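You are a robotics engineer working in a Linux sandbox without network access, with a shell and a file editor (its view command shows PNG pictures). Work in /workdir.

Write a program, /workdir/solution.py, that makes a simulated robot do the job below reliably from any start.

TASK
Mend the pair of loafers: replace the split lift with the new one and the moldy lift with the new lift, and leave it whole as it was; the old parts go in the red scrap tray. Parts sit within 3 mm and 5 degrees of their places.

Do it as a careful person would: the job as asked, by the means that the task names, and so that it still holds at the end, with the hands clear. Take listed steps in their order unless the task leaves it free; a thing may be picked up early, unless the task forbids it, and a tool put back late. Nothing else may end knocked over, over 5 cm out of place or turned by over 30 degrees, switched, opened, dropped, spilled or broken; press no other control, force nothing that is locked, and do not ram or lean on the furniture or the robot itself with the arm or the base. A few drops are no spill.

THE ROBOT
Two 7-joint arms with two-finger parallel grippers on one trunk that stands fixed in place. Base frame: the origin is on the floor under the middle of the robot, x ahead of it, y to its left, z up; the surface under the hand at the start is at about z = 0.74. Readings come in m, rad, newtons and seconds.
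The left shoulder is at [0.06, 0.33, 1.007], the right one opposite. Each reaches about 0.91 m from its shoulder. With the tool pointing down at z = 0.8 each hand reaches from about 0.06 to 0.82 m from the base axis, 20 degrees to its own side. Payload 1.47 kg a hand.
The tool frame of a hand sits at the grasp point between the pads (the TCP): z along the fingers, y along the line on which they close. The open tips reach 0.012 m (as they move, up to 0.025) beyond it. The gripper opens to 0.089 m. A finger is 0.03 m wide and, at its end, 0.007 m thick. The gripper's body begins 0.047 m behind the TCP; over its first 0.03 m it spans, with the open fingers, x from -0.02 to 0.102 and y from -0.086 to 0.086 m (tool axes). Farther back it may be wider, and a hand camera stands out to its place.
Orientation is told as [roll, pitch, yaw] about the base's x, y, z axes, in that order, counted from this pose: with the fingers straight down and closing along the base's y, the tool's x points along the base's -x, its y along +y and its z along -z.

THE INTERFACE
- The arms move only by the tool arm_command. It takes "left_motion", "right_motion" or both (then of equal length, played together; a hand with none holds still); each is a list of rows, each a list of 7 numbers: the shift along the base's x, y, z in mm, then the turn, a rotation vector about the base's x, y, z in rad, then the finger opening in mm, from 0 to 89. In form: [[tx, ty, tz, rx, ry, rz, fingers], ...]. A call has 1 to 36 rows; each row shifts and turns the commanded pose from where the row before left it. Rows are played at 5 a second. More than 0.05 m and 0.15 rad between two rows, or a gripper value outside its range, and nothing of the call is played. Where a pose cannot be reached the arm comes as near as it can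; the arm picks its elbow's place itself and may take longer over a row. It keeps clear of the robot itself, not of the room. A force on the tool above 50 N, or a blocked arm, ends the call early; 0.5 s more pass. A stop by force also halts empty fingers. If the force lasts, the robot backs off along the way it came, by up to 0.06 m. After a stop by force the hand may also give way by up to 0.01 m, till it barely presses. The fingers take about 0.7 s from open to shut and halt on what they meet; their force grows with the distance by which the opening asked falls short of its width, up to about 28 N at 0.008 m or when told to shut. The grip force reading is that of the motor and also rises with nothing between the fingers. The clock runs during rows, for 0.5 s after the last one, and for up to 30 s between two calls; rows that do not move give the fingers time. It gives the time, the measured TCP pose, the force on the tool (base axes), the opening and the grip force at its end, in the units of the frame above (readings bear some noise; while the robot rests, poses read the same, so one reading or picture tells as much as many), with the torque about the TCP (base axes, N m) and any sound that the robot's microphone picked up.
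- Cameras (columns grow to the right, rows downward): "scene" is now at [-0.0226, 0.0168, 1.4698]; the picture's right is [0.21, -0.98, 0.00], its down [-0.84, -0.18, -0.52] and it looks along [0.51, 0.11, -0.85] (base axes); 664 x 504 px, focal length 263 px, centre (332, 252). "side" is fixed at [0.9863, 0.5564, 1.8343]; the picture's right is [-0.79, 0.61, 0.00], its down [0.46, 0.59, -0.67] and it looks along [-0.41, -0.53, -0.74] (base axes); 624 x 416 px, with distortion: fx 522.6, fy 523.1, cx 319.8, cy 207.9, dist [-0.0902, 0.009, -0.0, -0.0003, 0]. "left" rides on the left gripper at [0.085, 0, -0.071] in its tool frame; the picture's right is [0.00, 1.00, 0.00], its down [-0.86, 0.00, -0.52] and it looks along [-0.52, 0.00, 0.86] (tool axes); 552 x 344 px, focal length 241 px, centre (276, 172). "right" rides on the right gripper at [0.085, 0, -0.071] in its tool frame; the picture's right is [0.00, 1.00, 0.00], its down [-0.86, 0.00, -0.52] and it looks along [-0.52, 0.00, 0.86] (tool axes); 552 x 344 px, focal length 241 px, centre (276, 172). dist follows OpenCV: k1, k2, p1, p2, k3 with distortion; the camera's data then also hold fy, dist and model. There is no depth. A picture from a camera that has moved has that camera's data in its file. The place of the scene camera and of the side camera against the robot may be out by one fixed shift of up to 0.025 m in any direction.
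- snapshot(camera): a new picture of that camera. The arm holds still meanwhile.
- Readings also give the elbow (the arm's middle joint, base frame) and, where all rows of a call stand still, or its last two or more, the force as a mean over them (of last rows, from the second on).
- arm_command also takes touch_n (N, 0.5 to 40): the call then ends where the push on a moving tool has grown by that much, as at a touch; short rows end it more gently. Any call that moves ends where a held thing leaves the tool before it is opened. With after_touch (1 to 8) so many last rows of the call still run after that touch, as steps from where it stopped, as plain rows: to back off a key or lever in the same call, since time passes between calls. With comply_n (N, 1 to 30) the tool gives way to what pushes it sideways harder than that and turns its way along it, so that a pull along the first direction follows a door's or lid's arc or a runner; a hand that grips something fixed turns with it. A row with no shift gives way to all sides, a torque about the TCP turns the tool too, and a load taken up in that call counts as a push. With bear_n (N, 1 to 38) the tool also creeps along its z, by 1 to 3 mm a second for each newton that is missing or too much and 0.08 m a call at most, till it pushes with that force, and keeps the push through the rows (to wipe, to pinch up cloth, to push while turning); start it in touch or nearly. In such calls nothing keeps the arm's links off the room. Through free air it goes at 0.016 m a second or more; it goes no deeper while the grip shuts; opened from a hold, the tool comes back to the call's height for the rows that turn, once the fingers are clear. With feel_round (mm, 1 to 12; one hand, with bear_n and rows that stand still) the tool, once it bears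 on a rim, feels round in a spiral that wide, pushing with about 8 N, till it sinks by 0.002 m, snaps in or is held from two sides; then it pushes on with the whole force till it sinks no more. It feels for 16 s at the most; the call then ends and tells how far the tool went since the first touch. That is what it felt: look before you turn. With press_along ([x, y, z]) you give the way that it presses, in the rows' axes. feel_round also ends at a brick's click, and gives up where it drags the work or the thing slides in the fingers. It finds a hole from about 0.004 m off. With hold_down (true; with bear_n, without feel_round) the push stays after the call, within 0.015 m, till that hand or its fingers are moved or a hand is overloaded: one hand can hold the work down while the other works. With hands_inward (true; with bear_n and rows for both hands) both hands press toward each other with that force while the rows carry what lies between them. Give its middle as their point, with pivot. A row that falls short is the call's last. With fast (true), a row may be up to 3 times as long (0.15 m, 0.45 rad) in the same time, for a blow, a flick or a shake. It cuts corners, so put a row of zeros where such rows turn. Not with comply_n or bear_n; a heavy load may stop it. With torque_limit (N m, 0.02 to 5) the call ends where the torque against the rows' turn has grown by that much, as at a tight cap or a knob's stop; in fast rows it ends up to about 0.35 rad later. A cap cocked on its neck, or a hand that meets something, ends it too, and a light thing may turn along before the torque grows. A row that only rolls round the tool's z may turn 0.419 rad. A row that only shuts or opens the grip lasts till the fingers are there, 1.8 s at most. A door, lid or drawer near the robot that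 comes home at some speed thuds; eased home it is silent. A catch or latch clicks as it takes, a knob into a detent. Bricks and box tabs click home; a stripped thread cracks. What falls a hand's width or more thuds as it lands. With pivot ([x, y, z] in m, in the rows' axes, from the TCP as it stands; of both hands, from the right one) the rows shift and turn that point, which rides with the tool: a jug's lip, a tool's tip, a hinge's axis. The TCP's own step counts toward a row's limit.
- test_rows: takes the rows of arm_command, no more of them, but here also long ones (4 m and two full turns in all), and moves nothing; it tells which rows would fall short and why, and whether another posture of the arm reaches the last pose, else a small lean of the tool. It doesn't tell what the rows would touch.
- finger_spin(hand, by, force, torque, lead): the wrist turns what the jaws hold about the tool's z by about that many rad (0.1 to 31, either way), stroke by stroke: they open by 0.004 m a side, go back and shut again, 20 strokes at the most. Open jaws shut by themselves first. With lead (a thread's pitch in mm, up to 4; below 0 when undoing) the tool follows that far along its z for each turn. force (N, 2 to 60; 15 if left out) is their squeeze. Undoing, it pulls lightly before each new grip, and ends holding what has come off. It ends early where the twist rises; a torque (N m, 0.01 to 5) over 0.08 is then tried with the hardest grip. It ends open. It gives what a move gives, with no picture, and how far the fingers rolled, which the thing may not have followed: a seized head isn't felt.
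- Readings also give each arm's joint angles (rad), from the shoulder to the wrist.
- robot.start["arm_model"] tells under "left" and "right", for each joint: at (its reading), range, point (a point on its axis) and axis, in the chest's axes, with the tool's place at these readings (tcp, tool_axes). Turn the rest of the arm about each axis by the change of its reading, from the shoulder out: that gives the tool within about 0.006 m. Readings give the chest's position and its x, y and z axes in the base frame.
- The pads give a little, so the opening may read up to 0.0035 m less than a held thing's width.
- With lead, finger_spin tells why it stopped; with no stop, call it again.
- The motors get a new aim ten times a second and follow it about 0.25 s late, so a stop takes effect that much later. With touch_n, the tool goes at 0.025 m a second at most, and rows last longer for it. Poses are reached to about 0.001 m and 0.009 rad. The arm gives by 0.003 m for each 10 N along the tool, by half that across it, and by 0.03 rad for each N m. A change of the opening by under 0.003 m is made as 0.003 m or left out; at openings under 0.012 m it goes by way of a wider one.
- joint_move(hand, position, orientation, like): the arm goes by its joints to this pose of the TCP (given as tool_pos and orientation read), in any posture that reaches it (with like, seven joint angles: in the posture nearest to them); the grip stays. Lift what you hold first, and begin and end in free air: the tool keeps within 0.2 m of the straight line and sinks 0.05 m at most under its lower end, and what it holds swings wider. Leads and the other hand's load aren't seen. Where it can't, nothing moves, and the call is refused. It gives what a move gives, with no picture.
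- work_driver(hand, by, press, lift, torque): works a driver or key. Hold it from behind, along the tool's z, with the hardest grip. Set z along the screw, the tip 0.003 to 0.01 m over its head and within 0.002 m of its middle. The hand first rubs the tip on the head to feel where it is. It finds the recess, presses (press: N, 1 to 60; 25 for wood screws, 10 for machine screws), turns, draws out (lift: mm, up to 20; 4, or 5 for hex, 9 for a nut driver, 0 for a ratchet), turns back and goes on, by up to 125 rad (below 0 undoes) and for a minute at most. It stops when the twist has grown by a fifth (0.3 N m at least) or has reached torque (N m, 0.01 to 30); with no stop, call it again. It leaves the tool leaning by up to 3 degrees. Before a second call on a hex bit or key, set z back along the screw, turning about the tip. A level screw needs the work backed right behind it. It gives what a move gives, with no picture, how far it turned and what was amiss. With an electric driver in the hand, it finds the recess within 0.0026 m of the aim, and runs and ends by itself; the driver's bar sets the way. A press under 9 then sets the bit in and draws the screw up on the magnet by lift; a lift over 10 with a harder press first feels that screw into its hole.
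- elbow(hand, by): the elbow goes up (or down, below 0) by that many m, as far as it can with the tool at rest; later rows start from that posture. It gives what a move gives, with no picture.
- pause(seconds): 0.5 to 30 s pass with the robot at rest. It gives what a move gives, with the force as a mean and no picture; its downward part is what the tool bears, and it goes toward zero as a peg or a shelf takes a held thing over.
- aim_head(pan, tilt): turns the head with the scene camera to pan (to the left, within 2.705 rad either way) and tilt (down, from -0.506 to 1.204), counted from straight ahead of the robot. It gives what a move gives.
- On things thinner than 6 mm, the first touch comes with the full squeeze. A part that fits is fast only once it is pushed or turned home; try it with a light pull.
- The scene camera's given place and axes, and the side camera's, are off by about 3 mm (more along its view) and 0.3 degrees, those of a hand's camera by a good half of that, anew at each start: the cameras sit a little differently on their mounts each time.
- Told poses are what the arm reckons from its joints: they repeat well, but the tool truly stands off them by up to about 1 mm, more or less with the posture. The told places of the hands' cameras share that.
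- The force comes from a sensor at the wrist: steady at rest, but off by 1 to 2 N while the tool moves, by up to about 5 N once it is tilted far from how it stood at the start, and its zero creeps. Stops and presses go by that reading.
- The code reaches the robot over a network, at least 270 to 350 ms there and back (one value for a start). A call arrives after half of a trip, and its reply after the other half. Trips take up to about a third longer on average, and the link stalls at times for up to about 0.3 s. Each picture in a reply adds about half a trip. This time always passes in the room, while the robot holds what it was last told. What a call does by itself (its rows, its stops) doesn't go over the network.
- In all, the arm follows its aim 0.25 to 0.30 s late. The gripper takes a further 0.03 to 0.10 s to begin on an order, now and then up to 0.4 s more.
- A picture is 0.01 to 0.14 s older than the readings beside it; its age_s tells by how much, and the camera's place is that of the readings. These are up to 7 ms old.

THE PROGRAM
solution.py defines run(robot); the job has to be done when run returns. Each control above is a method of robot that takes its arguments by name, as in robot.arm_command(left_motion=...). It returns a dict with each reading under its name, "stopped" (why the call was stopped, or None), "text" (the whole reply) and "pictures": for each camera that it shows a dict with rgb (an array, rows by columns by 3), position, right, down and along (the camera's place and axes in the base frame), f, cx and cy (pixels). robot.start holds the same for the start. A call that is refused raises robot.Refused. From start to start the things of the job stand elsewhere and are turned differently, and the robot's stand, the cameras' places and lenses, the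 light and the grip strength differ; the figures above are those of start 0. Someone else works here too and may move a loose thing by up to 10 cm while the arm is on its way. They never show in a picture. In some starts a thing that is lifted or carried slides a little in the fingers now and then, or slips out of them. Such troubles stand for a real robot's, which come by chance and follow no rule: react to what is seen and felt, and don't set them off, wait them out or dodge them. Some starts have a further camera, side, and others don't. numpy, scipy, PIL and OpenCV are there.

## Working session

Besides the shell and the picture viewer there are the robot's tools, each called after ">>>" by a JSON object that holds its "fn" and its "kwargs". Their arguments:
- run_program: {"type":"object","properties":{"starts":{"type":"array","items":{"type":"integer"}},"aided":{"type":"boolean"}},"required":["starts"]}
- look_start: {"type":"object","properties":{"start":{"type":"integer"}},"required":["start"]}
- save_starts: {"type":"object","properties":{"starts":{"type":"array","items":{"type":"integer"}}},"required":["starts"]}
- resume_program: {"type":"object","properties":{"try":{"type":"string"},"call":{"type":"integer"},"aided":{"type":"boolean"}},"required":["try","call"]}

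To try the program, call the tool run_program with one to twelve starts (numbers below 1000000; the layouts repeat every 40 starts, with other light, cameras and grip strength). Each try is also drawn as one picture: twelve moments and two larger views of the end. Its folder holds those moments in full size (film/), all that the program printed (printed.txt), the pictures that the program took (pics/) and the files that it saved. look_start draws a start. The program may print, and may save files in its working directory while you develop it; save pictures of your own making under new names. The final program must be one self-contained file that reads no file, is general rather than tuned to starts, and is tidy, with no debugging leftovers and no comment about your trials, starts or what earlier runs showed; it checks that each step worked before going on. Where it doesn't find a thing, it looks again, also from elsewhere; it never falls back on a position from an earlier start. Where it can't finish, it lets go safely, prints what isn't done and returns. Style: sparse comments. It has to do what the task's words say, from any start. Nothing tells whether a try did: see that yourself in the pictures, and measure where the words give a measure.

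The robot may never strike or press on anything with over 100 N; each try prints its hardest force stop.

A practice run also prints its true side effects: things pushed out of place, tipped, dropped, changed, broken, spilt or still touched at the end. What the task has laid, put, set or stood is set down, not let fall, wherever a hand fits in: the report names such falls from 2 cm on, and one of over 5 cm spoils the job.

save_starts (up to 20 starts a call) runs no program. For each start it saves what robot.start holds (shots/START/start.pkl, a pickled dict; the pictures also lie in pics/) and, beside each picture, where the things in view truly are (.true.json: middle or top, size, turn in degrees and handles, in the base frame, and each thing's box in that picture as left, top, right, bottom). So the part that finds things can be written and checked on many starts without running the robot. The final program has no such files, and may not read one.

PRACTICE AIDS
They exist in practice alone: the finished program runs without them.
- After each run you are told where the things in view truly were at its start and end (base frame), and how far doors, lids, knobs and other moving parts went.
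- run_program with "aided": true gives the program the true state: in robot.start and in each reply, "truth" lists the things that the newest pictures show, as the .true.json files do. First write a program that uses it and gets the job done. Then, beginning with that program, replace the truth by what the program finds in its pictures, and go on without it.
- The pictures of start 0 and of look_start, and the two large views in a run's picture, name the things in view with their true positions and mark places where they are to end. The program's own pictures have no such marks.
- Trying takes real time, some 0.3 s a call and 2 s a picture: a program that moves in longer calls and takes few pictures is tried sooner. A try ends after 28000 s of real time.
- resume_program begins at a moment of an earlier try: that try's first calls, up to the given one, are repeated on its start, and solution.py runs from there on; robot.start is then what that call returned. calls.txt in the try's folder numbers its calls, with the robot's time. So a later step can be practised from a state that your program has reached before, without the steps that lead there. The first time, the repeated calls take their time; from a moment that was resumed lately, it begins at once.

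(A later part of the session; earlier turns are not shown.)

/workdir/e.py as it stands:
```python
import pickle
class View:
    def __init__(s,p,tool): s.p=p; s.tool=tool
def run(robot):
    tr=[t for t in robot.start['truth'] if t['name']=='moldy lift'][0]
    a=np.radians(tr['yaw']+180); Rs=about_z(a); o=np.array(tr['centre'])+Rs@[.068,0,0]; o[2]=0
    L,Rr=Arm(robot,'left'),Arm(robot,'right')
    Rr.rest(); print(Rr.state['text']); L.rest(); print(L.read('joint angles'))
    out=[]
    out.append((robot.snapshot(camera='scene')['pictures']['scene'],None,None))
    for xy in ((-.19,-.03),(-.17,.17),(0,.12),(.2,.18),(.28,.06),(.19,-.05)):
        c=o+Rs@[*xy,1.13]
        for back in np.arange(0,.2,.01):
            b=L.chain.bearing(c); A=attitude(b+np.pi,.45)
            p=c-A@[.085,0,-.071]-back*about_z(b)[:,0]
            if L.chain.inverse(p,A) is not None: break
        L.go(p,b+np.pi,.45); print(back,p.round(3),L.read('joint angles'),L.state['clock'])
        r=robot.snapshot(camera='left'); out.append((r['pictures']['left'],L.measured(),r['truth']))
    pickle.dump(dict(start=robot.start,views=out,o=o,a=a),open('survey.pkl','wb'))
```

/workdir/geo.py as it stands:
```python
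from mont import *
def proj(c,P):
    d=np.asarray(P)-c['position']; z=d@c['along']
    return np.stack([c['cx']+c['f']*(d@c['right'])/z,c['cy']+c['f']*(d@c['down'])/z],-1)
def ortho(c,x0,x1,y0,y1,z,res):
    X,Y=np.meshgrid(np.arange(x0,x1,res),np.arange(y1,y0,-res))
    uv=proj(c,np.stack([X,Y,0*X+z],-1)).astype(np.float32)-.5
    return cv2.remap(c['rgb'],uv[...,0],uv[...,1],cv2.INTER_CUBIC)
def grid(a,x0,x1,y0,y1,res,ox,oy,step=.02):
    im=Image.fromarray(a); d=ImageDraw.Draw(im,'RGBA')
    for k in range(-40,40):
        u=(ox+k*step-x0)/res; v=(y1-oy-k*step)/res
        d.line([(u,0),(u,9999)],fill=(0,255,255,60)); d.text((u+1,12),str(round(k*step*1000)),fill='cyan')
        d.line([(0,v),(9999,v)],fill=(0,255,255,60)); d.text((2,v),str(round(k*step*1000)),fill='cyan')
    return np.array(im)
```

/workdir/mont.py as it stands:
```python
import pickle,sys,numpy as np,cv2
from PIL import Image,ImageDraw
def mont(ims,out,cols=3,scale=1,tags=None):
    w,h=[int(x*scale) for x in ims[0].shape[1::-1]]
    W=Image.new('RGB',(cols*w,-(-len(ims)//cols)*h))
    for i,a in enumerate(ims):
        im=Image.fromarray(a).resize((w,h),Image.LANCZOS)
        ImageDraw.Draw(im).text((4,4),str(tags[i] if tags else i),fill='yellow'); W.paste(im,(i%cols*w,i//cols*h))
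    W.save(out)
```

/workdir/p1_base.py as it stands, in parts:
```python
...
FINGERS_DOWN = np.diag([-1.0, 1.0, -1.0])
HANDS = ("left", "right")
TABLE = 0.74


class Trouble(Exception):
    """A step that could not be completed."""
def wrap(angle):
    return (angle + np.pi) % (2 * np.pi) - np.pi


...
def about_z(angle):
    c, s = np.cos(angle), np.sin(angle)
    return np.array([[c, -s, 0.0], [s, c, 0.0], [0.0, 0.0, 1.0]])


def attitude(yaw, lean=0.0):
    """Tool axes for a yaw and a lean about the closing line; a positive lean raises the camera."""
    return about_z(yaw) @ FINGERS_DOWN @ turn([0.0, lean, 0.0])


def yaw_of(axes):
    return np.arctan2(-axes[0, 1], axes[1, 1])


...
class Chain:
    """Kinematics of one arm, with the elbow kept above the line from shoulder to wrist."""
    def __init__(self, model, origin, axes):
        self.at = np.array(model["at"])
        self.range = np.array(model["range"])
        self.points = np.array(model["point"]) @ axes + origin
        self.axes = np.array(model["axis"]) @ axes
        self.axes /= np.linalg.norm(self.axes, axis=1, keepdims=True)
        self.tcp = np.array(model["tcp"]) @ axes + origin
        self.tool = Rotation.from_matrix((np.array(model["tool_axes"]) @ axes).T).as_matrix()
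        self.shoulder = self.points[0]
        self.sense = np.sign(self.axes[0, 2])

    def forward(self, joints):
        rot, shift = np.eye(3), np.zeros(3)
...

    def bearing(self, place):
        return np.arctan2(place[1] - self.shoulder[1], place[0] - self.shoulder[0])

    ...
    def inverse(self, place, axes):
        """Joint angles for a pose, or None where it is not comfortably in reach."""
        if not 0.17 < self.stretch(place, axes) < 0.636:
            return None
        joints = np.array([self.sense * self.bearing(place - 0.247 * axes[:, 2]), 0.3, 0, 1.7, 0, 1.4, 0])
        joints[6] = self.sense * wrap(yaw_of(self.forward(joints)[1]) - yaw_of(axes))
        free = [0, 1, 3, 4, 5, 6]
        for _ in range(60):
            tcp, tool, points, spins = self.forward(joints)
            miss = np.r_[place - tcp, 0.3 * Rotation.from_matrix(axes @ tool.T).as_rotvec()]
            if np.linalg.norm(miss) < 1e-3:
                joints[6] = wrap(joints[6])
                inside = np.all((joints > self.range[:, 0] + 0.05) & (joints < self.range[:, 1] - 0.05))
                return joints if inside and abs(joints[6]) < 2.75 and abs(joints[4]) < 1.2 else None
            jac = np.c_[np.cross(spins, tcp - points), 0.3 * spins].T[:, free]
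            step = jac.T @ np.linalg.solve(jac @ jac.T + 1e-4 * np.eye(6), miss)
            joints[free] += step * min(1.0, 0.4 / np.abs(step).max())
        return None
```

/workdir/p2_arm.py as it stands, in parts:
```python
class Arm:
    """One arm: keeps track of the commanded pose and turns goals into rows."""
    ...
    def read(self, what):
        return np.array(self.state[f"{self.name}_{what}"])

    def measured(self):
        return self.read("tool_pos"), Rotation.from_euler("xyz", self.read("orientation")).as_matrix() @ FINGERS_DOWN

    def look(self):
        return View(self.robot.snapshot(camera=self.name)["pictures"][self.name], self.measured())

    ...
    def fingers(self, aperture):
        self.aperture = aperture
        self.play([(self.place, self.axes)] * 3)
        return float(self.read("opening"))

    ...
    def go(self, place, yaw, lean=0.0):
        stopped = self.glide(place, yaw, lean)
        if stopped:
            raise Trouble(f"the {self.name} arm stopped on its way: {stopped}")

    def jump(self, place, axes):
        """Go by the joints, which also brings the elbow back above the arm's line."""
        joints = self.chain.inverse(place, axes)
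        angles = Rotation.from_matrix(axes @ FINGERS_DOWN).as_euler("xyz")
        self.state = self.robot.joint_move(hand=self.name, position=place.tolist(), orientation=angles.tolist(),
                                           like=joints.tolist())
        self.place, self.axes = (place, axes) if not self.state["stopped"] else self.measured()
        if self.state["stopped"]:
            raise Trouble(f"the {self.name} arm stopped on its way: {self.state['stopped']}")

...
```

>>> {"fn": "run_program", "kwargs": {"starts": [0,17], "aided": true}}

```text
start 0: the program crashed; ended at 2 s after 1 calls; force stops 0; side effects: none; picture: runs/006_start0/film.png
truly, at the start (base frame, m): new lift middle [0.641, 0.063, 0.744], turned 53.0 degrees; brown lift middle [0.528, -0.038, 0.851], turned -180.0 degrees; new lift middle [0.316, -0.071, 0.744], turned 59.0 degrees; brown lift middle [0.392, -0.038, 0.851], turned -180.0 degrees; black heel cap middle [0.528, -0.038, 0.861], turned -180.0 degrees; black heel cap middle [0.392, -0.038, 0.861], turned -180.0 degrees; split lift middle [0.528, -0.038, 0.842], turned -180.0 degrees; moldy lift middle [0.392, -0.038, 0.842], turned -180.0 degrees; red scrap tray top [0.35, 0.12, 0.744], turned -180.0 degrees; red scrap tray middle [0.35, 0.12, 0.752], turned -180.0 degrees; leaflet middle [0.482, -0.318, 0.873], turned 180.0 degrees
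truly, at the end (base frame, m): new lift middle [0.641, 0.063, 0.744], turned 53.0 degrees; brown lift middle [0.528, -0.038, 0.851], turned -180.0 degrees; new lift middle [0.316, -0.071, 0.744], turned 59.0 degrees; brown lift middle [0.392, -0.038, 0.851], turned -180.0 degrees; black heel cap middle [0.528, -0.038, 0.861], turned -180.0 degrees; black heel cap middle [0.392, -0.038, 0.861], turned -180.0 degrees; split lift middle [0.528, -0.038, 0.842], turned -180.0 degrees; moldy lift middle [0.392, -0.038, 0.842], turned -180.0 degrees; red scrap tray top [0.35, 0.12, 0.744], turned -180.0 degrees; red scrap tray middle [0.35, 0.12, 0.752], turned -180.0 degrees; leaflet middle [0.482, -0.318, 0.873], turned 180.0 degrees
Traceback (most recent call last):
  File "solution.py", line 215, in run
    Rr.rest(); print(Rr.state['text']); L.rest(); print(L.read('joint angles'))
    ~~~~~~~^^
  File "solution.py", line 206, in rest
    self.jump(self.chain.shoulder + about_z(bearing) @ [0.38, 0.0, 0.22], attitude(bearing + np.pi, 0.3))
    ~~~~~~~~~^^^^^^^^^^^^^^^^^^^^^^^^^^^^^^^^^^^^^^^^^^^^^^^^^^^^^^^^^^^^^^^^^^^^^^^^^^^^^^^^^^^^^^^^^^^^
  File "solution.py", line 200, in jump
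    raise Trouble(f"the {self.name} arm stopped on its way: {self.state['stopped']}")
<run_path>.Trouble: the right arm stopped on its way: stopped (right hand): the arm was blocked (forearm on something outside); the commanded pose is now the measured one

start 17: the program ran to its end; ended at 24 s after 15 calls; force stops 0; side effects: none; picture: runs/006_start17/film.png
truly, at the start (base frame, m): new lift middle [0.635, -0.047, 0.744], turned 56.0 degrees; brown lift middle [0.628, -0.188, 0.851], turned -180.0 degrees; new lift middle [0.732, -0.11, 0.744], turned 63.0 degrees; brown lift middle [0.492, -0.188, 0.851], turned -180.0 degrees; black heel cap middle [0.628, -0.188, 0.861], turned -180.0 degrees; black heel cap middle [0.492, -0.188, 0.861], turned -180.0 degrees; split lift middle [0.628, -0.188, 0.842], turned -180.0 degrees; moldy lift middle [0.492, -0.188, 0.842], turned -180.0 degrees; red scrap tray top [0.45, -0.03, 0.744], turned -180.0 degrees; red scrap tray middle [0.45, -0.03, 0.752], turned -180.0 degrees
truly, at the end (base frame, m): new lift middle [0.635, -0.047, 0.744], turned 56.0 degrees; brown lift middle [0.628, -0.188, 0.851], turned -180.0 degrees; new lift middle [0.732, -0.11, 0.744], turned 63.0 degrees; brown lift middle [0.492, -0.188, 0.851], turned -180.0 degrees; black heel cap middle [0.628, -0.188, 0.861], turned -180.0 degrees; black heel cap middle [0.492, -0.188, 0.861], turned -180.0 degrees; split lift middle [0.628, -0.188, 0.842], turned -180.0 degrees; moldy lift middle [0.492, -0.188, 0.842], turned -180.0 degrees; red scrap tray top [0.45, -0.03, 0.744], turned -180.0 degrees; sign mast middle [0.865, -0.25, 0.834], turned 0.0 degrees; medium post middle [0.845, -0.175, 0.778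], turned -180.0 degrees; pink baby loafer middle [0.836, -0.045, 0.765], turned -176.0 degrees; sign mast middle [0.93, -0.25, 0.834], turned -180.0 degrees; short post middle [0.9, -0.175, 0.768], turned -180.0 degrees; red scrap tray middle [0.45, -0.03, 0.752], turned -180.0 degrees; leaflet middle [0.684, -0.487, 0.873], turned 173.0 degrees
clock: 3.6
left_tool_pos: [0.4575, 0.0685, 1.148]
left_orientation: [0.0, 0.0, 0.0]
left_force: [-0.1, 0.1, -0.2]
left_torque: [-0.02, -0.01, 0.0]
left_opening: 0.0888
left_finger_force: 0.1
left_joint angles: [0.438, 0.033, 0.148, 1.484, -0.005, 1.627, -2.555]
left_elbow: [0.1119, 0.2971, 1.2979]
right_tool_pos: [0.429, -0.2365, 1.2274]
right_orientation: [0.002, 0.3, -2.894]
right_force: [-0.1, 0.1, 0.1]
right_torque: [-0.01, -0.01, 0.0]
right_opening: 0.0888
right_finger_force: 0.0
right_joint angles: [0.246, -0.463, 0.002, 1.82, -0.002, 1.482, 0.0]
right_elbow: [-0.0211, -0.3501, 1.2929]
chest position: [0.0002, 0.0001, 1.007]
chest axes: [[1.0, 0.0, 0.0], [0.0, 1.0, 0.0], [0.0, 0.0, 1.0]]
head pan, tilt: [-0.234, 0.916]
[ 0.225 -0.463  0.017  1.82   0.01   1.484 -0.01 ]
0.0 [ 0.348 -0.178  1.029] [ 0.553  0.056  0.513  1.969 -0.051  0.677  0.04 ] 11.7
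0.0 [0.359 0.015 1.029] [ 0.494 -0.49   0.29   2.471  0.234  0.698 -0.178] 14.4
0.0 [ 0.524 -0.04   1.029] [ 0.353  0.082  0.328  1.936 -0.038  0.677  0.028] 16.9
0.0 [0.719 0.012 1.029] [ 0.314  0.59   0.199  1.22  -0.138  0.897  0.065] 19.6
0.09 [ 0.723 -0.059  1.029] [ 0.431  0.796  0.202  0.883 -0.176  1.028  0.066] 21.5
0.08 [ 0.653 -0.158  1.029] [ 0.574  0.794  0.236  0.888 -0.206  1.028  0.084] 23.8
```

```bash
cd /workdir; python - <<'E'
from geo import *
import json
def ray(c,u,v):
    xy=np.array([(u-c['cx'])/c['f'],(v-c['cy'])/c['f']])
    if 'dist' in c: xy/=1+c['dist'][0]*(xy**2).sum()
    return xy[0]*np.array(c['right'])+xy[1]*np.array(c['down'])+np.array(c['along'])
sd=json.load(open('runs/004_start0/pics/000_side.json')); sc=json.load(open('runs/004_start0/pics/002_scene.json'))
a=ray(sd,349,110); b=ray(sc,370,150)
t=np.linalg.solve(np.c_[a[:2],-b[:2]],np.array(sc['position'][:2])-sd['position'][:2]); U=np.array(sd['position'])+t[0]*a; print('upright',U,sc['position'])
for u,v in((355,242),(355,257),(20,208),(20,220),(315,440),(200,394)):
    r=ray(sc,u,v); print(np.array(sc['position'])+r*(U[1]-sc['position'][1])/r[1])
E
ls runs/006_start0/film; cat runs/006_start0/calls.txt; python -c "
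from mont import *
import glob
f=sorted(glob.glob('runs/006_start0/film/*'))
a=np.array(Image.open('runs/004_start0/pics/002_scene.png').convert('RGB'))
mont([a,np.array(Image.open(f[-1]).convert('RGB'))],'v/a.png',2,1.3)"
```

```text
upright [ 0.03536965 -0.50795568  0.74264021] [-0.0598, -0.1094, 1.5447]
[ 0.05406943 -0.50795568  1.43315473]
[ 0.05337918 -0.50795568  1.4075889 ]
[ 1.08633906 -0.50795568  1.43710166]
[ 1.11154024 -0.50795568  1.39951337]
[ 0.13527356 -0.50795568  0.96182774]
[ 0.47615948 -0.50795568  0.96721783]
00_0s.png
01_0s.png
02_0s.png
03_0s.png
04_0s.png
05_0s.png
06_2s.png
07_2s.png
08_2s.png
09_2s.png
10_2s.png
11_2s.png
1 2.0 s joint_move
```

View /workdir/v/a.png

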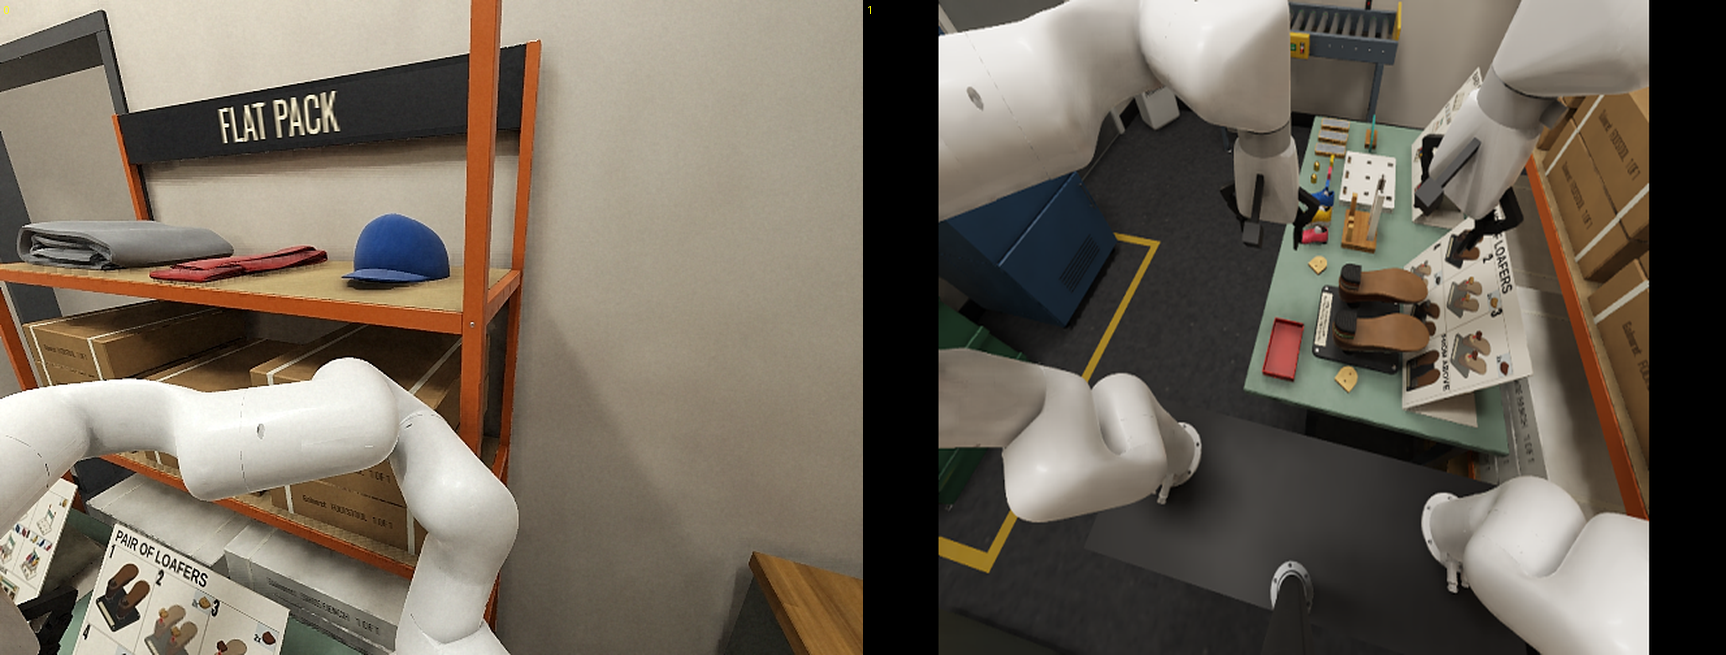

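```bash
cd /workdir; python - <<'E'
import re
s=open('p1_base.py').read()
s=s.replace('''        self.sense = np.sign(self.axes[0, 2])
''','''        self.sense = np.sign(self.axes[0, 2])
        self.room = max(self.sprawl(self.at), 0.47)
''')
s=s.replace('''    def bearing(self, place):''','''    def sprawl(self, joints):
        """How far the elbow's housing stands out to the side; beyond its first place there may be furniture."""
        _, _, points, axes = self.forward(joints)
        return -self.sense * points[3, 1] + 0.11 * abs(axes[3, 1]) + 0.045 * np.sqrt(max(0, 1 - axes[3, 1] ** 2))

    def bearing(self, place):''')
s=s.replace('''                return joints if inside and abs(joints[6]) < 2.75 and abs(joints[4]) < 1.2 else None''','''                easy = abs(joints[6]) < 2.75 and abs(joints[4]) < 1.2 and self.sprawl(joints) < self.room
                return joints if inside and easy else None''')
open('p1_base.py','w').write(s)
E
cat > t.py <<'E'
from p1_base import *
import pickle,time,json
for s in range(28):
    d=pickle.load(open(f'shots/{s}/start.pkl','rb'))
    y=[t for t in json.load(open(f'shots/{s}/pics/000_left.true.json'))['things']+json.load(open(f'shots/{s}/pics/000_scene.true.json'))['things'] if t['name']=='moldy lift'][0]['centre'][:2]
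    o=[]
    for h in HANDS:
        c=Chain(d['arm_model'][h],np.array(d['chest position']),np.array(d['chest axes']))
        q=np.array([.4,.15,0,.7,0,.8,0])
        o.append((round(c.sprawl(c.at),3),round(max(c.sprawl(c.at+(q-c.at)*t) for t in np.linspace(0,1,21)),3),round(c.sprawl(q),3),round(min(c.forward(c.at+(q-c.at)*t)[0][2]-c.tcp[2] for t in np.linspace(0,1,21)),3)))
    print(s,y,np.array(o).tolist(),c.at[:3].round(2))
    if s==0: print(c.sprawl(np.array([1.007,-0.426,-0.34,1.936,0,0,0])),c.forward(q)[0],c.forward(q)[1].round(2))
E
python t.py
```

```text
0 [0.392, -0.038] [[0.499, 0.499, 0.412, 0.0], [0.503, 0.503, 0.411, 0.0]] [ 1.02 -0.37 -0.34]
0.5162944917227185 [ 0.5702311  -0.1138835   1.62932943] [[ 0.07  0.39  0.92]
 [ 0.03 -0.92  0.39]
 [ 1.   -0.   -0.08]]
1 [0.442, -0.188] [[0.429, 0.429, 0.412, 0.0], [0.613, 0.613, 0.412, 0.0]] [ 1.28 -0.75 -0.74]
2 [0.442, -0.038] [[0.498, 0.498, 0.412, 0.0], [0.494, 0.494, 0.412, 0.0]] [ 0.55 -0.41 -0.21]
3 [0.492, -0.038] [[0.504, 0.504, 0.412, 0.0], [0.511, 0.511, 0.412, 0.0]] [ 0.77 -0.41 -0.36]
4 [0.552, -0.068] [[0.567, 0.567, 0.412, 0.0], [0.522, 0.522, 0.411, 0.0]] [ 1.   -0.45 -0.35]
5 [0.442, -0.188] [[0.443, 0.443, 0.412, 0.0], [0.599, 0.599, 0.411, 0.0]] [ 1.33 -0.7  -0.71]
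6 [0.392, -0.088] [[0.479, 0.479, 0.412, 0.0], [0.544, 0.544, 0.412, 0.0]] [ 1.13 -0.52 -0.43]
7 [0.442, -0.088] [[0.442, 0.442, 0.411, 0.0], [0.552, 0.552, 0.412, 0.0]] [ 0.76 -0.61 -0.41]
8 [0.442, -0.038] [[0.53, 0.53, 0.412, 0.0], [0.51, 0.51, 0.411, 0.0]] [ 0.61 -0.52 -0.1 ]
9 [0.492, -0.038] [[0.592, 0.592, 0.411, 0.0], [0.51, 0.51, 0.412, 0.0]] [ 0.99 -0.4  -0.33]
10 [0.392, -0.088] [[0.469, 0.469, 0.412, 0.0], [0.533, 0.533, 0.411, 0.0]] [ 1.08 -0.43 -0.6 ]
11 [0.392, -0.038] [[0.569, 0.569, 0.412, 0.0], [0.491, 0.491, 0.412, 0.0]] [ 0.62 -0.42 -0.06]
12 [0.392, -0.038] [[0.477, 0.477, 0.412, 0.0], [0.492, 0.492, 0.412, 0.0]] [ 0.47 -0.5  -0.  ]
13 [0.442, -0.138] [[0.474, 0.474, 0.412, 0.0], [0.59, 0.59, 0.412, 0.0]] [ 1.35 -0.66 -0.73]
14 [0.392, -0.038] [[0.495, 0.495, 0.411, 0.0], [0.49, 0.49, 0.412, 0.0]] [ 0.62 -0.41 -0.06]
15 [0.492, -0.138] [[0.465, 0.465, 0.412, 0.0], [0.575, 0.575, 0.412, 0.0]] [ 1.08 -0.61 -0.58]
16 [0.492, -0.038] [[0.508, 0.508, 0.412, 0.0], [0.508, 0.508, 0.411, 0.0]] [ 0.87 -0.41 -0.25]
17 [0.492, -0.188] [[0.413, 0.413, 0.412, 0.0], [0.627, 0.627, 0.411, 0.0]] [ 1.28 -0.84 -0.69]
18 [0.392, -0.038] [[0.547, 0.547, 0.412, 0.0], [0.487, 0.487, 0.411, 0.0]] [ 0.61 -0.34 -0.22]
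19 [0.442, -0.038] [[0.508, 0.508, 0.412, 0.0], [0.491, 0.491, 0.411, 0.0]] [ 0.73 -0.32 -0.31]
20 [0.392, -0.088] [[0.46, 0.46, 0.412, 0.0], [0.54, 0.54, 0.412, 0.0]] [ 0.89 -0.55 -0.29]
21 [0.442, -0.088] [[0.487, 0.487, 0.412, 0.0], [0.551, 0.551, 0.412, 0.0]] [ 0.86 -0.61 -0.28]
22 [0.442, -0.038] [[0.509, 0.509, 0.412, 0.0], [0.492, 0.492, 0.412, 0.0]] [ 0.61 -0.37 -0.23]
23 [0.552, -0.068] [[0.508, 0.508, 0.412, 0.0], [0.541, 0.541, 0.412, 0.0]] [ 1.14 -0.45 -0.65]
24 [0.392, -0.038] [[0.5, 0.5, 0.412, 0.0], [0.49, 0.49, 0.412, 0.0]] [ 1.07 -0.26 -0.56]
25 [0.392, -0.038] [[0.54, 0.54, 0.412, 0.0], [0.508, 0.508, 0.412, 0.0]] [ 1.1  -0.31 -0.66]
26 [0.492, -0.088] [[0.462, 0.462, 0.412, 0.0], [0.547, 0.547, 0.411, 0.0]] [ 0.88 -0.53 -0.49]
27 [0.392, -0.038] [[0.545, 0.545, 0.412, 0.0], [0.484, 0.484, 0.412, 0.0]] [ 0.62 -0.33 -0.21]
```

```bash
cd /workdir; python - <<'E'
s=open('p1_base.py').read()
s=s.replace("max(self.sprawl(self.at), 0.47)","max(self.sprawl(self.at) - 0.015, 0.47)")
open('p1_base.py','w').write(s)
s=open('p2_arm.py').read()
i=s.index("    def jump(")
s=s[:i]+'''    def jump(self, joints):
        place, axes = self.chain.forward(joints)[:2]
        angles = Rotation.from_matrix(axes @ FINGERS_DOWN).as_euler("xyz")
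        self.state = self.robot.joint_move(hand=self.name, position=place.tolist(), orientation=angles.tolist(),
                                           like=joints.tolist())
        self.place, self.axes = self.measured()
        if self.state["stopped"]:
            raise Trouble(f"the {self.name} arm stopped on its way: {self.state['stopped']}")

    def rest(self):
        """Wait high in front of the shoulder, elbow in, out of the other arm's way."""
        if not self.resting:
            self.jump(np.array([0.3, 0.1, 0.0, 0.9, 0.0, 1.1, 0.0]))
            self.resting = True

    def wake(self):
        """Come over the bench, fingers down and the last joint in the middle of its range."""
        bearing = 0.5 * self.chain.sense
        self.jump(self.chain.inverse(self.chain.shoulder + about_z(bearing) @ [0.5, 0, 0.07], attitude(bearing + np.pi)))
        self.resting = False
'''
open('p2_arm.py','w').write(s)
s=open('e.py').read()
s=s.replace("Rr.rest(); print(Rr.state['text']); L.rest(); print(L.read('joint angles'))","Rr.rest(); L.wake()")
s=s.replace("np.arange(0,.2,.01)","[0,.02,-.02,.04,-.04,.06,-.06,.08,-.08,.1,-.1,.12,.14,.16]").replace("print(back,p.round(3),L.read('joint angles'),L.state['clock'])","")
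open('e.py','w').write(s)
E
cat p1_base.py p2_arm.py e.py > solution.py
```

```text
(no output)
```

>>> {"fn": "run_program", "kwargs": {"starts": [0,3,4,9,12,13,24,26], "aided": true}}

```text
start 0: the program crashed; ended at 12 s after 5 calls; force stops 0; side effects: none; picture: runs/007_start0/film.png
truly, at the start (base frame, m): new lift middle [0.641, 0.063, 0.744], turned 53.0 degrees; brown lift middle [0.528, -0.038, 0.851], turned -180.0 degrees; new lift middle [0.316, -0.071, 0.744], turned 59.0 degrees; brown lift middle [0.392, -0.038, 0.851], turned -180.0 degrees; black heel cap middle [0.528, -0.038, 0.861], turned -180.0 degrees; black heel cap middle [0.392, -0.038, 0.861], turned -180.0 degrees; split lift middle [0.528, -0.038, 0.842], turned -180.0 degrees; moldy lift middle [0.392, -0.038, 0.842], turned -180.0 degrees; red scrap tray top [0.35, 0.12, 0.744], turned -180.0 degrees; red scrap tray middle [0.35, 0.12, 0.752], turned -180.0 degrees; leaflet middle [0.482, -0.318, 0.873], turned 180.0 degrees
truly, at the end (base frame, m): new lift middle [0.641, 0.063, 0.744], turned 53.0 degrees; brown lift middle [0.528, -0.038, 0.851], turned -180.0 degrees; new lift middle [0.316, -0.071, 0.744], turned 59.0 degrees; brown lift middle [0.392, -0.038, 0.851], turned -180.0 degrees; black heel cap middle [0.528, -0.038, 0.861], turned -180.0 degrees; black heel cap middle [0.392, -0.038, 0.861], turned -180.0 degrees; split lift middle [0.528, -0.038, 0.842], turned -180.0 degrees; moldy lift middle [0.392, -0.038, 0.842], turned -180.0 degrees; red scrap tray top [0.35, 0.12, 0.744], turned -180.0 degrees; red scrap tray middle [0.35, 0.12, 0.752], turned -180.0 degrees; leaflet middle [0.482, -0.318, 0.873], turned 180.0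 degrees
Traceback (most recent call last):
  File "solution.py", line 235, in run
    L.go(p,b+np.pi,.45);
    ~~~~^^^^^^^^^^^^^^^
  File "solution.py", line 195, in go
    stopped = self.glide(place, yaw, lean)
  File "solution.py", line 182, in glide
    end = np.r_[place, start[3] + self.swing_to(place, yaw, lean), lean]
                                  ~~~~~~~~~~~~~^^^^^^^^^^^^^^^^^^
  File "solution.py", line 166, in swing_to
    raise Trouble(f"the {self.name} hand cannot reach {np.round(place, 3)}")
<run_path>.Trouble: the left hand cannot reach [0.134 0.266 1.029]

start 3: the program ran to its end; ended at 24 s after 15 calls; force stops 0; side effects: none; picture: runs/007_start3/film.png
truly, at the start (base frame, m): new lift middle [0.729, 0.002, 0.744], turned 53.0 degrees; brown lift middle [0.628, -0.038, 0.851], turned 180.0 degrees; new lift middle [0.674, 0.114, 0.744], turned 167.0 degrees; brown lift middle [0.492, -0.038, 0.851], turned 180.0 degrees; black heel cap middle [0.628, -0.038, 0.861], turned 180.0 degrees; black heel cap middle [0.492, -0.038, 0.861], turned 180.0 degrees; split lift middle [0.628, -0.038, 0.842], turned 180.0 degrees; moldy lift middle [0.492, -0.038, 0.842], turned 180.0 degrees; red scrap tray top [0.504, 0.124, 0.744], turned -8.0 degrees; red scrap tray middle [0.504, 0.124, 0.752], turned -8.0 degrees; leaflet middle [0.674, -0.332, 0.873], turned -176.0 degrees
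truly, at the end (base frame, m): new lift middle [0.729, 0.002, 0.744], turned 53.0 degrees; brown lift middle [0.628, -0.038, 0.851], turned 180.0 degrees; new lift middle [0.674, 0.114, 0.744], turned 167.0 degrees; brown lift middle [0.492, -0.038, 0.851], turned 180.0 degrees; black heel cap middle [0.628, -0.038, 0.861], turned 180.0 degrees; black heel cap middle [0.492, -0.038, 0.861], turned 180.0 degrees; split lift middle [0.628, -0.038, 0.842], turned 180.0 degrees; moldy lift middle [0.492, -0.038, 0.842], turned 180.0 degrees; red scrap tray top [0.504, 0.124, 0.744], turned -8.0 degrees; sign mast middle [0.865, -0.1, 0.834], turned 0.0 degrees; medium post middle [0.845, -0.025, 0.778], turned -180.0 degrees; sign mast middle [0.93, -0.1, 0.834], turned -180.0 degrees; short post middle [0.9, -0.025, 0.768], turned -180.0 degrees; leaflet middle [0.674, -0.332, 0.873], turned -176.0 degrees; pink baby loafer middle [0.836, 0.105, 0.765], turned -176.0 degrees; long post middle [0.955, -0.025, 0.788], turned -180.0 degrees

start 4: the program ran to its end; ended at 25 s after 15 calls; force stops 0; side effects: none; picture: runs/007_start4/film.png
truly, at the start (base frame, m): new lift middle [0.694, 0.122, 0.744], turned 2.0 degrees; brown lift middle [0.648, 0.028, 0.851], turned -135.0 degrees; new lift middle [0.543, -0.17, 0.744], turned 15.0 degrees; brown lift middle [0.552, -0.068, 0.851], turned -135.0 degrees; black heel cap middle [0.648, 0.028, 0.861], turned -135.0 degrees; black heel cap middle [0.552, -0.068, 0.861], turned -135.0 degrees; split lift middle [0.648, 0.028, 0.842], turned -135.0 degrees; moldy lift middle [0.552, -0.068, 0.842], turned -135.0 degrees; red scrap tray top [0.41, 0.014, 0.744], turned -135.0 degrees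; red scrap tray middle [0.41, 0.014, 0.752], turned -135.0 degrees
truly, at the end (base frame, m): new lift middle [0.694, 0.122, 0.744], turned 2.0 degrees; brown lift middle [0.648, 0.028, 0.851], turned -135.0 degrees; new lift middle [0.543, -0.17, 0.744], turned 15.0 degrees; brown lift middle [0.552, -0.068, 0.851], turned -135.0 degrees; black heel cap middle [0.648, 0.028, 0.861], turned -135.0 degrees; black heel cap middle [0.552, -0.068, 0.861], turned -135.0 degrees; split lift middle [0.648, 0.028, 0.842], turned -135.0 degrees; moldy lift middle [0.552, -0.068, 0.842], turned -135.0 degrees; red scrap tray top [0.41, 0.014, 0.744], turned -135.0 degrees; sign mast middle [0.859, 0.152, 0.834], turned 45.0 degrees; medium post middle [0.792, 0.191, 0.778], turned -135.0 degrees; sign mast middle [0.905, 0.198, 0.834], turned -135.0 degrees; short post middle [0.831, 0.23, 0.768], turned -135.0 degrees; pink baby loafer middle [0.694, 0.276, 0.765], turned -131.0 degrees; long post middle [0.87, 0.269, 0.788], turned -135.0 degrees; yellow baby slip-on shoe middle [0.749, 0.332, 0.77], turned -133.0 degrees

start 9: the program ran to its end; ended at 25 s after 15 calls; force stops 0; side effects: none; picture: runs/007_start9/film.png
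truly, at the start (base frame, m): new lift middle [0.596, 0.092, 0.744], turned -6.0 degrees; brown lift middle [0.628, -0.038, 0.851], turned -180.0 degrees; new lift middle [0.726, -0.002, 0.744], turned -24.0 degrees; brown lift middle [0.492, -0.038, 0.851], turned -180.0 degrees; black heel cap middle [0.628, -0.038, 0.861], turned -180.0 degrees; black heel cap middle [0.492, -0.038, 0.861], turned -180.0 degrees; split lift middle [0.628, -0.038, 0.842], turned -180.0 degrees; moldy lift middle [0.492, -0.038, 0.842], turned -180.0 degrees; red scrap tray top [0.45, 0.12, 0.744], turned -180.0 degrees; red scrap tray middle [0.45, 0.12, 0.752], turned -180.0 degrees; leaflet middle [0.601, -0.367, 0.873], turned -179.0 degrees
truly, at the end (base frame, m): new lift middle [0.596, 0.092, 0.744], turned -6.0 degrees; brown lift middle [0.628, -0.038, 0.851], turned -180.0 degrees; new lift middle [0.726, -0.002, 0.744], turned -24.0 degrees; brown lift middle [0.492, -0.038, 0.851], turned -180.0 degrees; black heel cap middle [0.628, -0.038, 0.861], turned -180.0 degrees; black heel cap middle [0.492, -0.038, 0.861], turned -180.0 degrees; split lift middle [0.628, -0.038, 0.842], turned -180.0 degrees; moldy lift middle [0.492, -0.038, 0.842], turned -180.0 degrees; red scrap tray top [0.45, 0.12, 0.744], turned -180.0 degrees; sign mast middle [0.865, -0.1, 0.834], turned 0.0 degrees; medium post middle [0.845, -0.025, 0.778], turned -180.0 degrees; sign mast middle [0.93, -0.1, 0.834], turned -180.0 degrees; short post middle [0.9, -0.025, 0.768], turned -180.0 degrees; pink baby loafer middle [0.836, 0.105, 0.765], turned -176.0 degrees; long post middle [0.955, -0.025, 0.788], turned -180.0 degrees; yellow baby slip-on shoe middle [0.914, 0.105, 0.77],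 turned -178.0 degrees

start 12: the program crashed; ended at 12 s after 5 calls; force stops 0; side effects: none; picture: runs/007_start12/film.png
truly, at the start (base frame, m): new lift middle [0.313, -0.023, 0.744], turned 35.0 degrees; brown lift middle [0.528, -0.038, 0.851], turned -180.0 degrees; new lift middle [0.653, -0.125, 0.744], turned -133.0 degrees; brown lift middle [0.392, -0.038, 0.851], turned -180.0 degrees; black heel cap middle [0.528, -0.038, 0.861], turned -180.0 degrees; black heel cap middle [0.392, -0.038, 0.861], turned -180.0 degrees; split lift middle [0.528, -0.038, 0.842], turned -180.0 degrees; moldy lift middle [0.392, -0.038, 0.842], turned -180.0 degrees; red scrap tray top [0.461, 0.094, 0.744], turned 2.0 degrees; red scrap tray middle [0.461, 0.094, 0.752], turned 2.0 degrees; leaflet middle [0.543, -0.347, 0.873], turned -174.0 degrees
truly, at the end (base frame, m): new lift middle [0.313, -0.023, 0.744], turned 35.0 degrees; brown lift middle [0.528, -0.038, 0.851], turned -180.0 degrees; new lift middle [0.653, -0.125, 0.744], turned -133.0 degrees; brown lift middle [0.392, -0.038, 0.851], turned -180.0 degrees; black heel cap middle [0.528, -0.038, 0.861], turned -180.0 degrees; black heel cap middle [0.392, -0.038, 0.861], turned -180.0 degrees; split lift middle [0.528, -0.038, 0.842], turned -180.0 degrees; moldy lift middle [0.392, -0.038, 0.842], turned -180.0 degrees; red scrap tray top [0.461, 0.094, 0.744], turned 2.0 degrees; red scrap tray middle [0.461, 0.094, 0.752], turned 2.0 degrees; leaflet middle [0.543, -0.347, 0.873], turned -174.0 degrees
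Traceback (most recent call last):
  File "solution.py", line 235, in run
    L.go(p,b+np.pi,.45);
    ~~~~^^^^^^^^^^^^^^^
  File "solution.py", line 195, in go
    stopped = self.glide(place, yaw, lean)
  File "solution.py", line 182, in glide
    end = np.r_[place, start[3] + self.swing_to(place, yaw, lean), lean]
                                  ~~~~~~~~~~~~~^^^^^^^^^^^^^^^^^^
  File "solution.py", line 166, in swing_to
    raise Trouble(f"the {self.name} hand cannot reach {np.round(place, 3)}")
<run_path>.Trouble: the left hand cannot reach [0.134 0.266 1.029]

start 13: the program crashed; ended at 12 s after 5 calls; force stops 0; side effects: none; picture: runs/007_start13/film.png
truly, at the start (base frame, m): new lift middle [0.627, -0.003, 0.744], turned 98.0 degrees; brown lift middle [0.578, -0.138, 0.851], turned -180.0 degrees; new lift middle [0.708, -0.217, 0.744], turned 147.0 degrees; brown lift middle [0.442, -0.138, 0.851], turned -180.0 degrees; black heel cap middle [0.578, -0.138, 0.861], turned -180.0 degrees; black heel cap middle [0.442, -0.138, 0.861], turned -180.0 degrees; split lift middle [0.578, -0.138, 0.842], turned -180.0 degrees; moldy lift middle [0.442, -0.138, 0.842], turned -180.0 degrees; red scrap tray top [0.4, 0.02, 0.744], turned -180.0 degrees; red scrap tray middle [0.4, 0.02, 0.752], turned -180.0 degrees; leaflet middle [0.521, -0.454, 0.873], turned -176.0 degrees
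truly, at the end (base frame, m): new lift middle [0.627, -0.003, 0.744], turned 98.0 degrees; brown lift middle [0.578, -0.138, 0.851], turned -180.0 degrees; new lift middle [0.708, -0.217, 0.744], turned 147.0 degrees; brown lift middle [0.442, -0.138, 0.851], turned -180.0 degrees; black heel cap middle [0.578, -0.138, 0.861], turned -180.0 degrees; black heel cap middle [0.442, -0.138, 0.861], turned -180.0 degrees; split lift middle [0.578, -0.138, 0.842], turned -180.0 degrees; moldy lift middle [0.442, -0.138, 0.842], turned -180.0 degrees; red scrap tray top [0.4, 0.02, 0.744], turned -180.0 degrees; red scrap tray middle [0.4, 0.02, 0.752], turned -180.0 degrees; leaflet middle [0.521, -0.454, 0.873], turned -176.0 degrees
Traceback (most recent call last):
  File "solution.py", line 235, in run
    L.go(p,b+np.pi,.45);
    ~~~~^^^^^^^^^^^^^^^
  File "solution.py", line 195, in go
    stopped = self.glide(place, yaw, lean)
  File "solution.py", line 182, in glide
    end = np.r_[place, start[3] + self.swing_to(place, yaw, lean), lean]
                                  ~~~~~~~~~~~~~^^^^^^^^^^^^^^^^^^
  File "solution.py", line 166, in swing_to
    raise Trouble(f"the {self.name} hand cannot reach {np.round(place, 3)}")
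<run_path>.Trouble: the left hand cannot reach [0.199 0.182 1.029]

start 24: the program crashed; ended at 11 s after 5 calls; force stops 0; side effects: none; picture: runs/007_start24/film.png
truly, at the start (base frame, m): new lift middle [0.645, 0.017, 0.744], turned -105.0 degrees; brown lift middle [0.528, -0.038, 0.851], turned 180.0 degrees; new lift middle [0.573, 0.104, 0.744], turned 88.0 degrees; brown lift middle [0.392, -0.038, 0.851], turned 180.0 degrees; black heel cap middle [0.528, -0.038, 0.861], turned 180.0 degrees; black heel cap middle [0.392, -0.038, 0.861], turned 180.0 degrees; split lift middle [0.528, -0.038, 0.842], turned 180.0 degrees; moldy lift middle [0.392, -0.038, 0.842], turned 180.0 degrees; red scrap tray top [0.35, 0.12, 0.744], turned -180.0 degrees; leaflet middle [0.477, -0.337, 0.873], turned -179.0 degrees; red scrap tray middle [0.35, 0.12, 0.752], turned -180.0 degrees; sign mast middle [0.765, -0.1, 0.834], turned 0.0 degrees; medium post middle [0.745, -0.025, 0.778], turned -180.0 degrees
truly, at the end (base frame, m): new lift middle [0.645, 0.017, 0.744], turned -105.0 degrees; brown lift middle [0.528, -0.038, 0.851], turned 180.0 degrees; new lift middle [0.573, 0.104, 0.744], turned 88.0 degrees; brown lift middle [0.392, -0.038, 0.851], turned 180.0 degrees; black heel cap middle [0.528, -0.038, 0.861], turned 180.0 degrees; black heel cap middle [0.392, -0.038, 0.861], turned 180.0 degrees; split lift middle [0.528, -0.038, 0.842], turned 180.0 degrees; moldy lift middle [0.392, -0.038, 0.842], turned 180.0 degrees; red scrap tray top [0.35, 0.12, 0.744], turned -180.0 degrees; red scrap tray middle [0.35, 0.12, 0.752], turned -180.0 degrees; leaflet middle [0.477, -0.337, 0.873], turned -179.0 degrees
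Traceback (most recent call last):
  File "solution.py", line 235, in run
    L.go(p,b+np.pi,.45);
    ~~~~^^^^^^^^^^^^^^^
  File "solution.py", line 195, in go
    stopped = self.glide(place, yaw, lean)
  File "solution.py", line 182, in glide
    end = np.r_[place, start[3] + self.swing_to(place, yaw, lean), lean]
                                  ~~~~~~~~~~~~~^^^^^^^^^^^^^^^^^^
  File "solution.py", line 166, in swing_to
    raise Trouble(f"the {self.name} hand cannot reach {np.round(place, 3)}")
<run_path>.Trouble: the left hand cannot reach [0.134 0.266 1.029]

start 26: the program crashed; ended at 12 s after 5 calls; force stops 0; side effects: none; picture: runs/007_start26/film.png
truly, at the start (base frame, m): new lift middle [0.76, -0.021, 0.744], turned 6.0 degrees; brown lift middle [0.628, -0.088, 0.851], turned -180.0 degrees; new lift middle [0.412, -0.185, 0.744], turned -56.0 degrees; brown lift middle [0.492, -0.088, 0.851], turned -180.0 degrees; black heel cap middle [0.628, -0.088, 0.861], turned -180.0 degrees; black heel cap middle [0.492, -0.088, 0.861], turned -180.0 degrees; split lift middle [0.628, -0.088, 0.842], turned -180.0 degrees; moldy lift middle [0.492, -0.088, 0.842], turned -180.0 degrees; red scrap tray top [0.45, 0.07, 0.744], turned -180.0 degrees; red scrap tray middle [0.45, 0.07, 0.752], turned -180.0 degrees; leaflet middle [0.634, -0.369, 0.873], turned 179.0 degrees
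truly, at the end (base frame, m): new lift middle [0.76, -0.021, 0.744], turned 6.0 degrees; brown lift middle [0.628, -0.088, 0.851], turned -180.0 degrees; new lift middle [0.412, -0.185, 0.744], turned -56.0 degrees; brown lift middle [0.492, -0.088, 0.851], turned -180.0 degrees; black heel cap middle [0.628, -0.088, 0.861], turned -180.0 degrees; black heel cap middle [0.492, -0.088, 0.861], turned -180.0 degrees; split lift middle [0.628, -0.088, 0.842], turned -180.0 degrees; moldy lift middle [0.492, -0.088, 0.842], turned -180.0 degrees; red scrap tray top [0.45, 0.07, 0.744], turned -180.0 degrees; red scrap tray middle [0.45, 0.07, 0.752], turned -180.0 degrees
Traceback (most recent call last):
  File "solution.py", line 235, in run
    L.go(p,b+np.pi,.45);
    ~~~~^^^^^^^^^^^^^^^
  File "solution.py", line 195, in go
    stopped = self.glide(place, yaw, lean)
  File "solution.py", line 182, in glide
    end = np.r_[place, start[3] + self.swing_to(place, yaw, lean), lean]
                                  ~~~~~~~~~~~~~^^^^^^^^^^^^^^^^^^
  File "solution.py", line 166, in swing_to
    raise Trouble(f"the {self.name} hand cannot reach {np.round(place, 3)}")
<run_path>.Trouble: the left hand cannot reach [0.226 0.206 1.029]
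```

```bash
cd /workdir; python - <<'E'
s=open('p2_arm.py').read()
s=s.replace('''["pictures"][self.name], self.measured())''','''["pictures"][self.name], self.measured(),
                    float(self.read("opening")))''')
s=s.replace('''    def jump(self, joints):''','''    def viewpoint(self, eye, target):
        """A pose that brings the camera near the eye point, with the target in plain view above the fingers."""
        options = []
        inward = -about_z(self.chain.bearing(eye))[:, 0]
        for yaw in np.arange(0, 2 * np.pi, np.pi / 8):
            for lean in (0.0, 0.15, 0.3, 0.45):
                axes = attitude(yaw, lean)
                for back in (0.0, 0.03, -0.03, 0.06, -0.06, 0.1, -0.1, 0.15):
                    lens = eye + back * inward
                    sight = (target - lens) / np.linalg.norm(target - lens)
                    askew = np.arccos(np.clip(sight @ axes @ [-0.42, 0.0, 0.907], -1, 1))
                    cost = abs(back) / 0.03 + (askew / 0.25) ** 2 + 0.7 * abs(wrap(yaw - yaw_of(self.axes)))
                    options.append((cost, lens - axes @ LENS, yaw, lean))
        for _, place, yaw, lean in sorted(options, key=lambda option: option[0]):
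            if self.chain.inverse(place, attitude(yaw, lean)) is not None:
                return place, yaw, lean
        return None

    def jump(self, joints):''')
open('p2_arm.py','w').write(s)
s=open('p1_base.py').read()
s=s.replace('''TABLE = 0.74
''','''TABLE = 0.74
LENS = np.array([0.085, 0.0, -0.071])
''')
open('p1_base.py','w').write(s)
E
cat > e.py <<'E'
import pickle
def run(robot):
    tr=[t for t in robot.start['truth'] if t['name']=='moldy lift'][0]
    a=np.radians(tr['yaw']+180); Rs=about_z(a); o=np.array(tr['centre'])+Rs@[.068,0,0]; o[2]=0
    L,Rr=Arm(robot,'left'),Arm(robot,'right')
    Rr.rest(); L.wake()
    out=[]
    out.append((robot.snapshot(camera='scene')['pictures']['scene'],None,None))
    for xy,t in (((-.19,-.03),(-.17,0)),((-.12,.19),(-.1,.12)),((.05,.14),(.05,.06)),((.2,.22),(.22,.1)),((.3,.06),(.26,.03)),((.19,-.06),(.2,-.03))):
        L.go(*L.viewpoint(o+Rs@[*xy,1.13],o+Rs@[*t,.74]))
        r=robot.snapshot(camera='left'); out.append((r['pictures']['left'],L.measured(),r['truth']))
    pickle.dump(dict(start=robot.start,views=out,o=o,a=a),open('survey.pkl','wb'))
E
cat p1_base.py p2_arm.py e.py > solution.py
```

```text
(no output)
```

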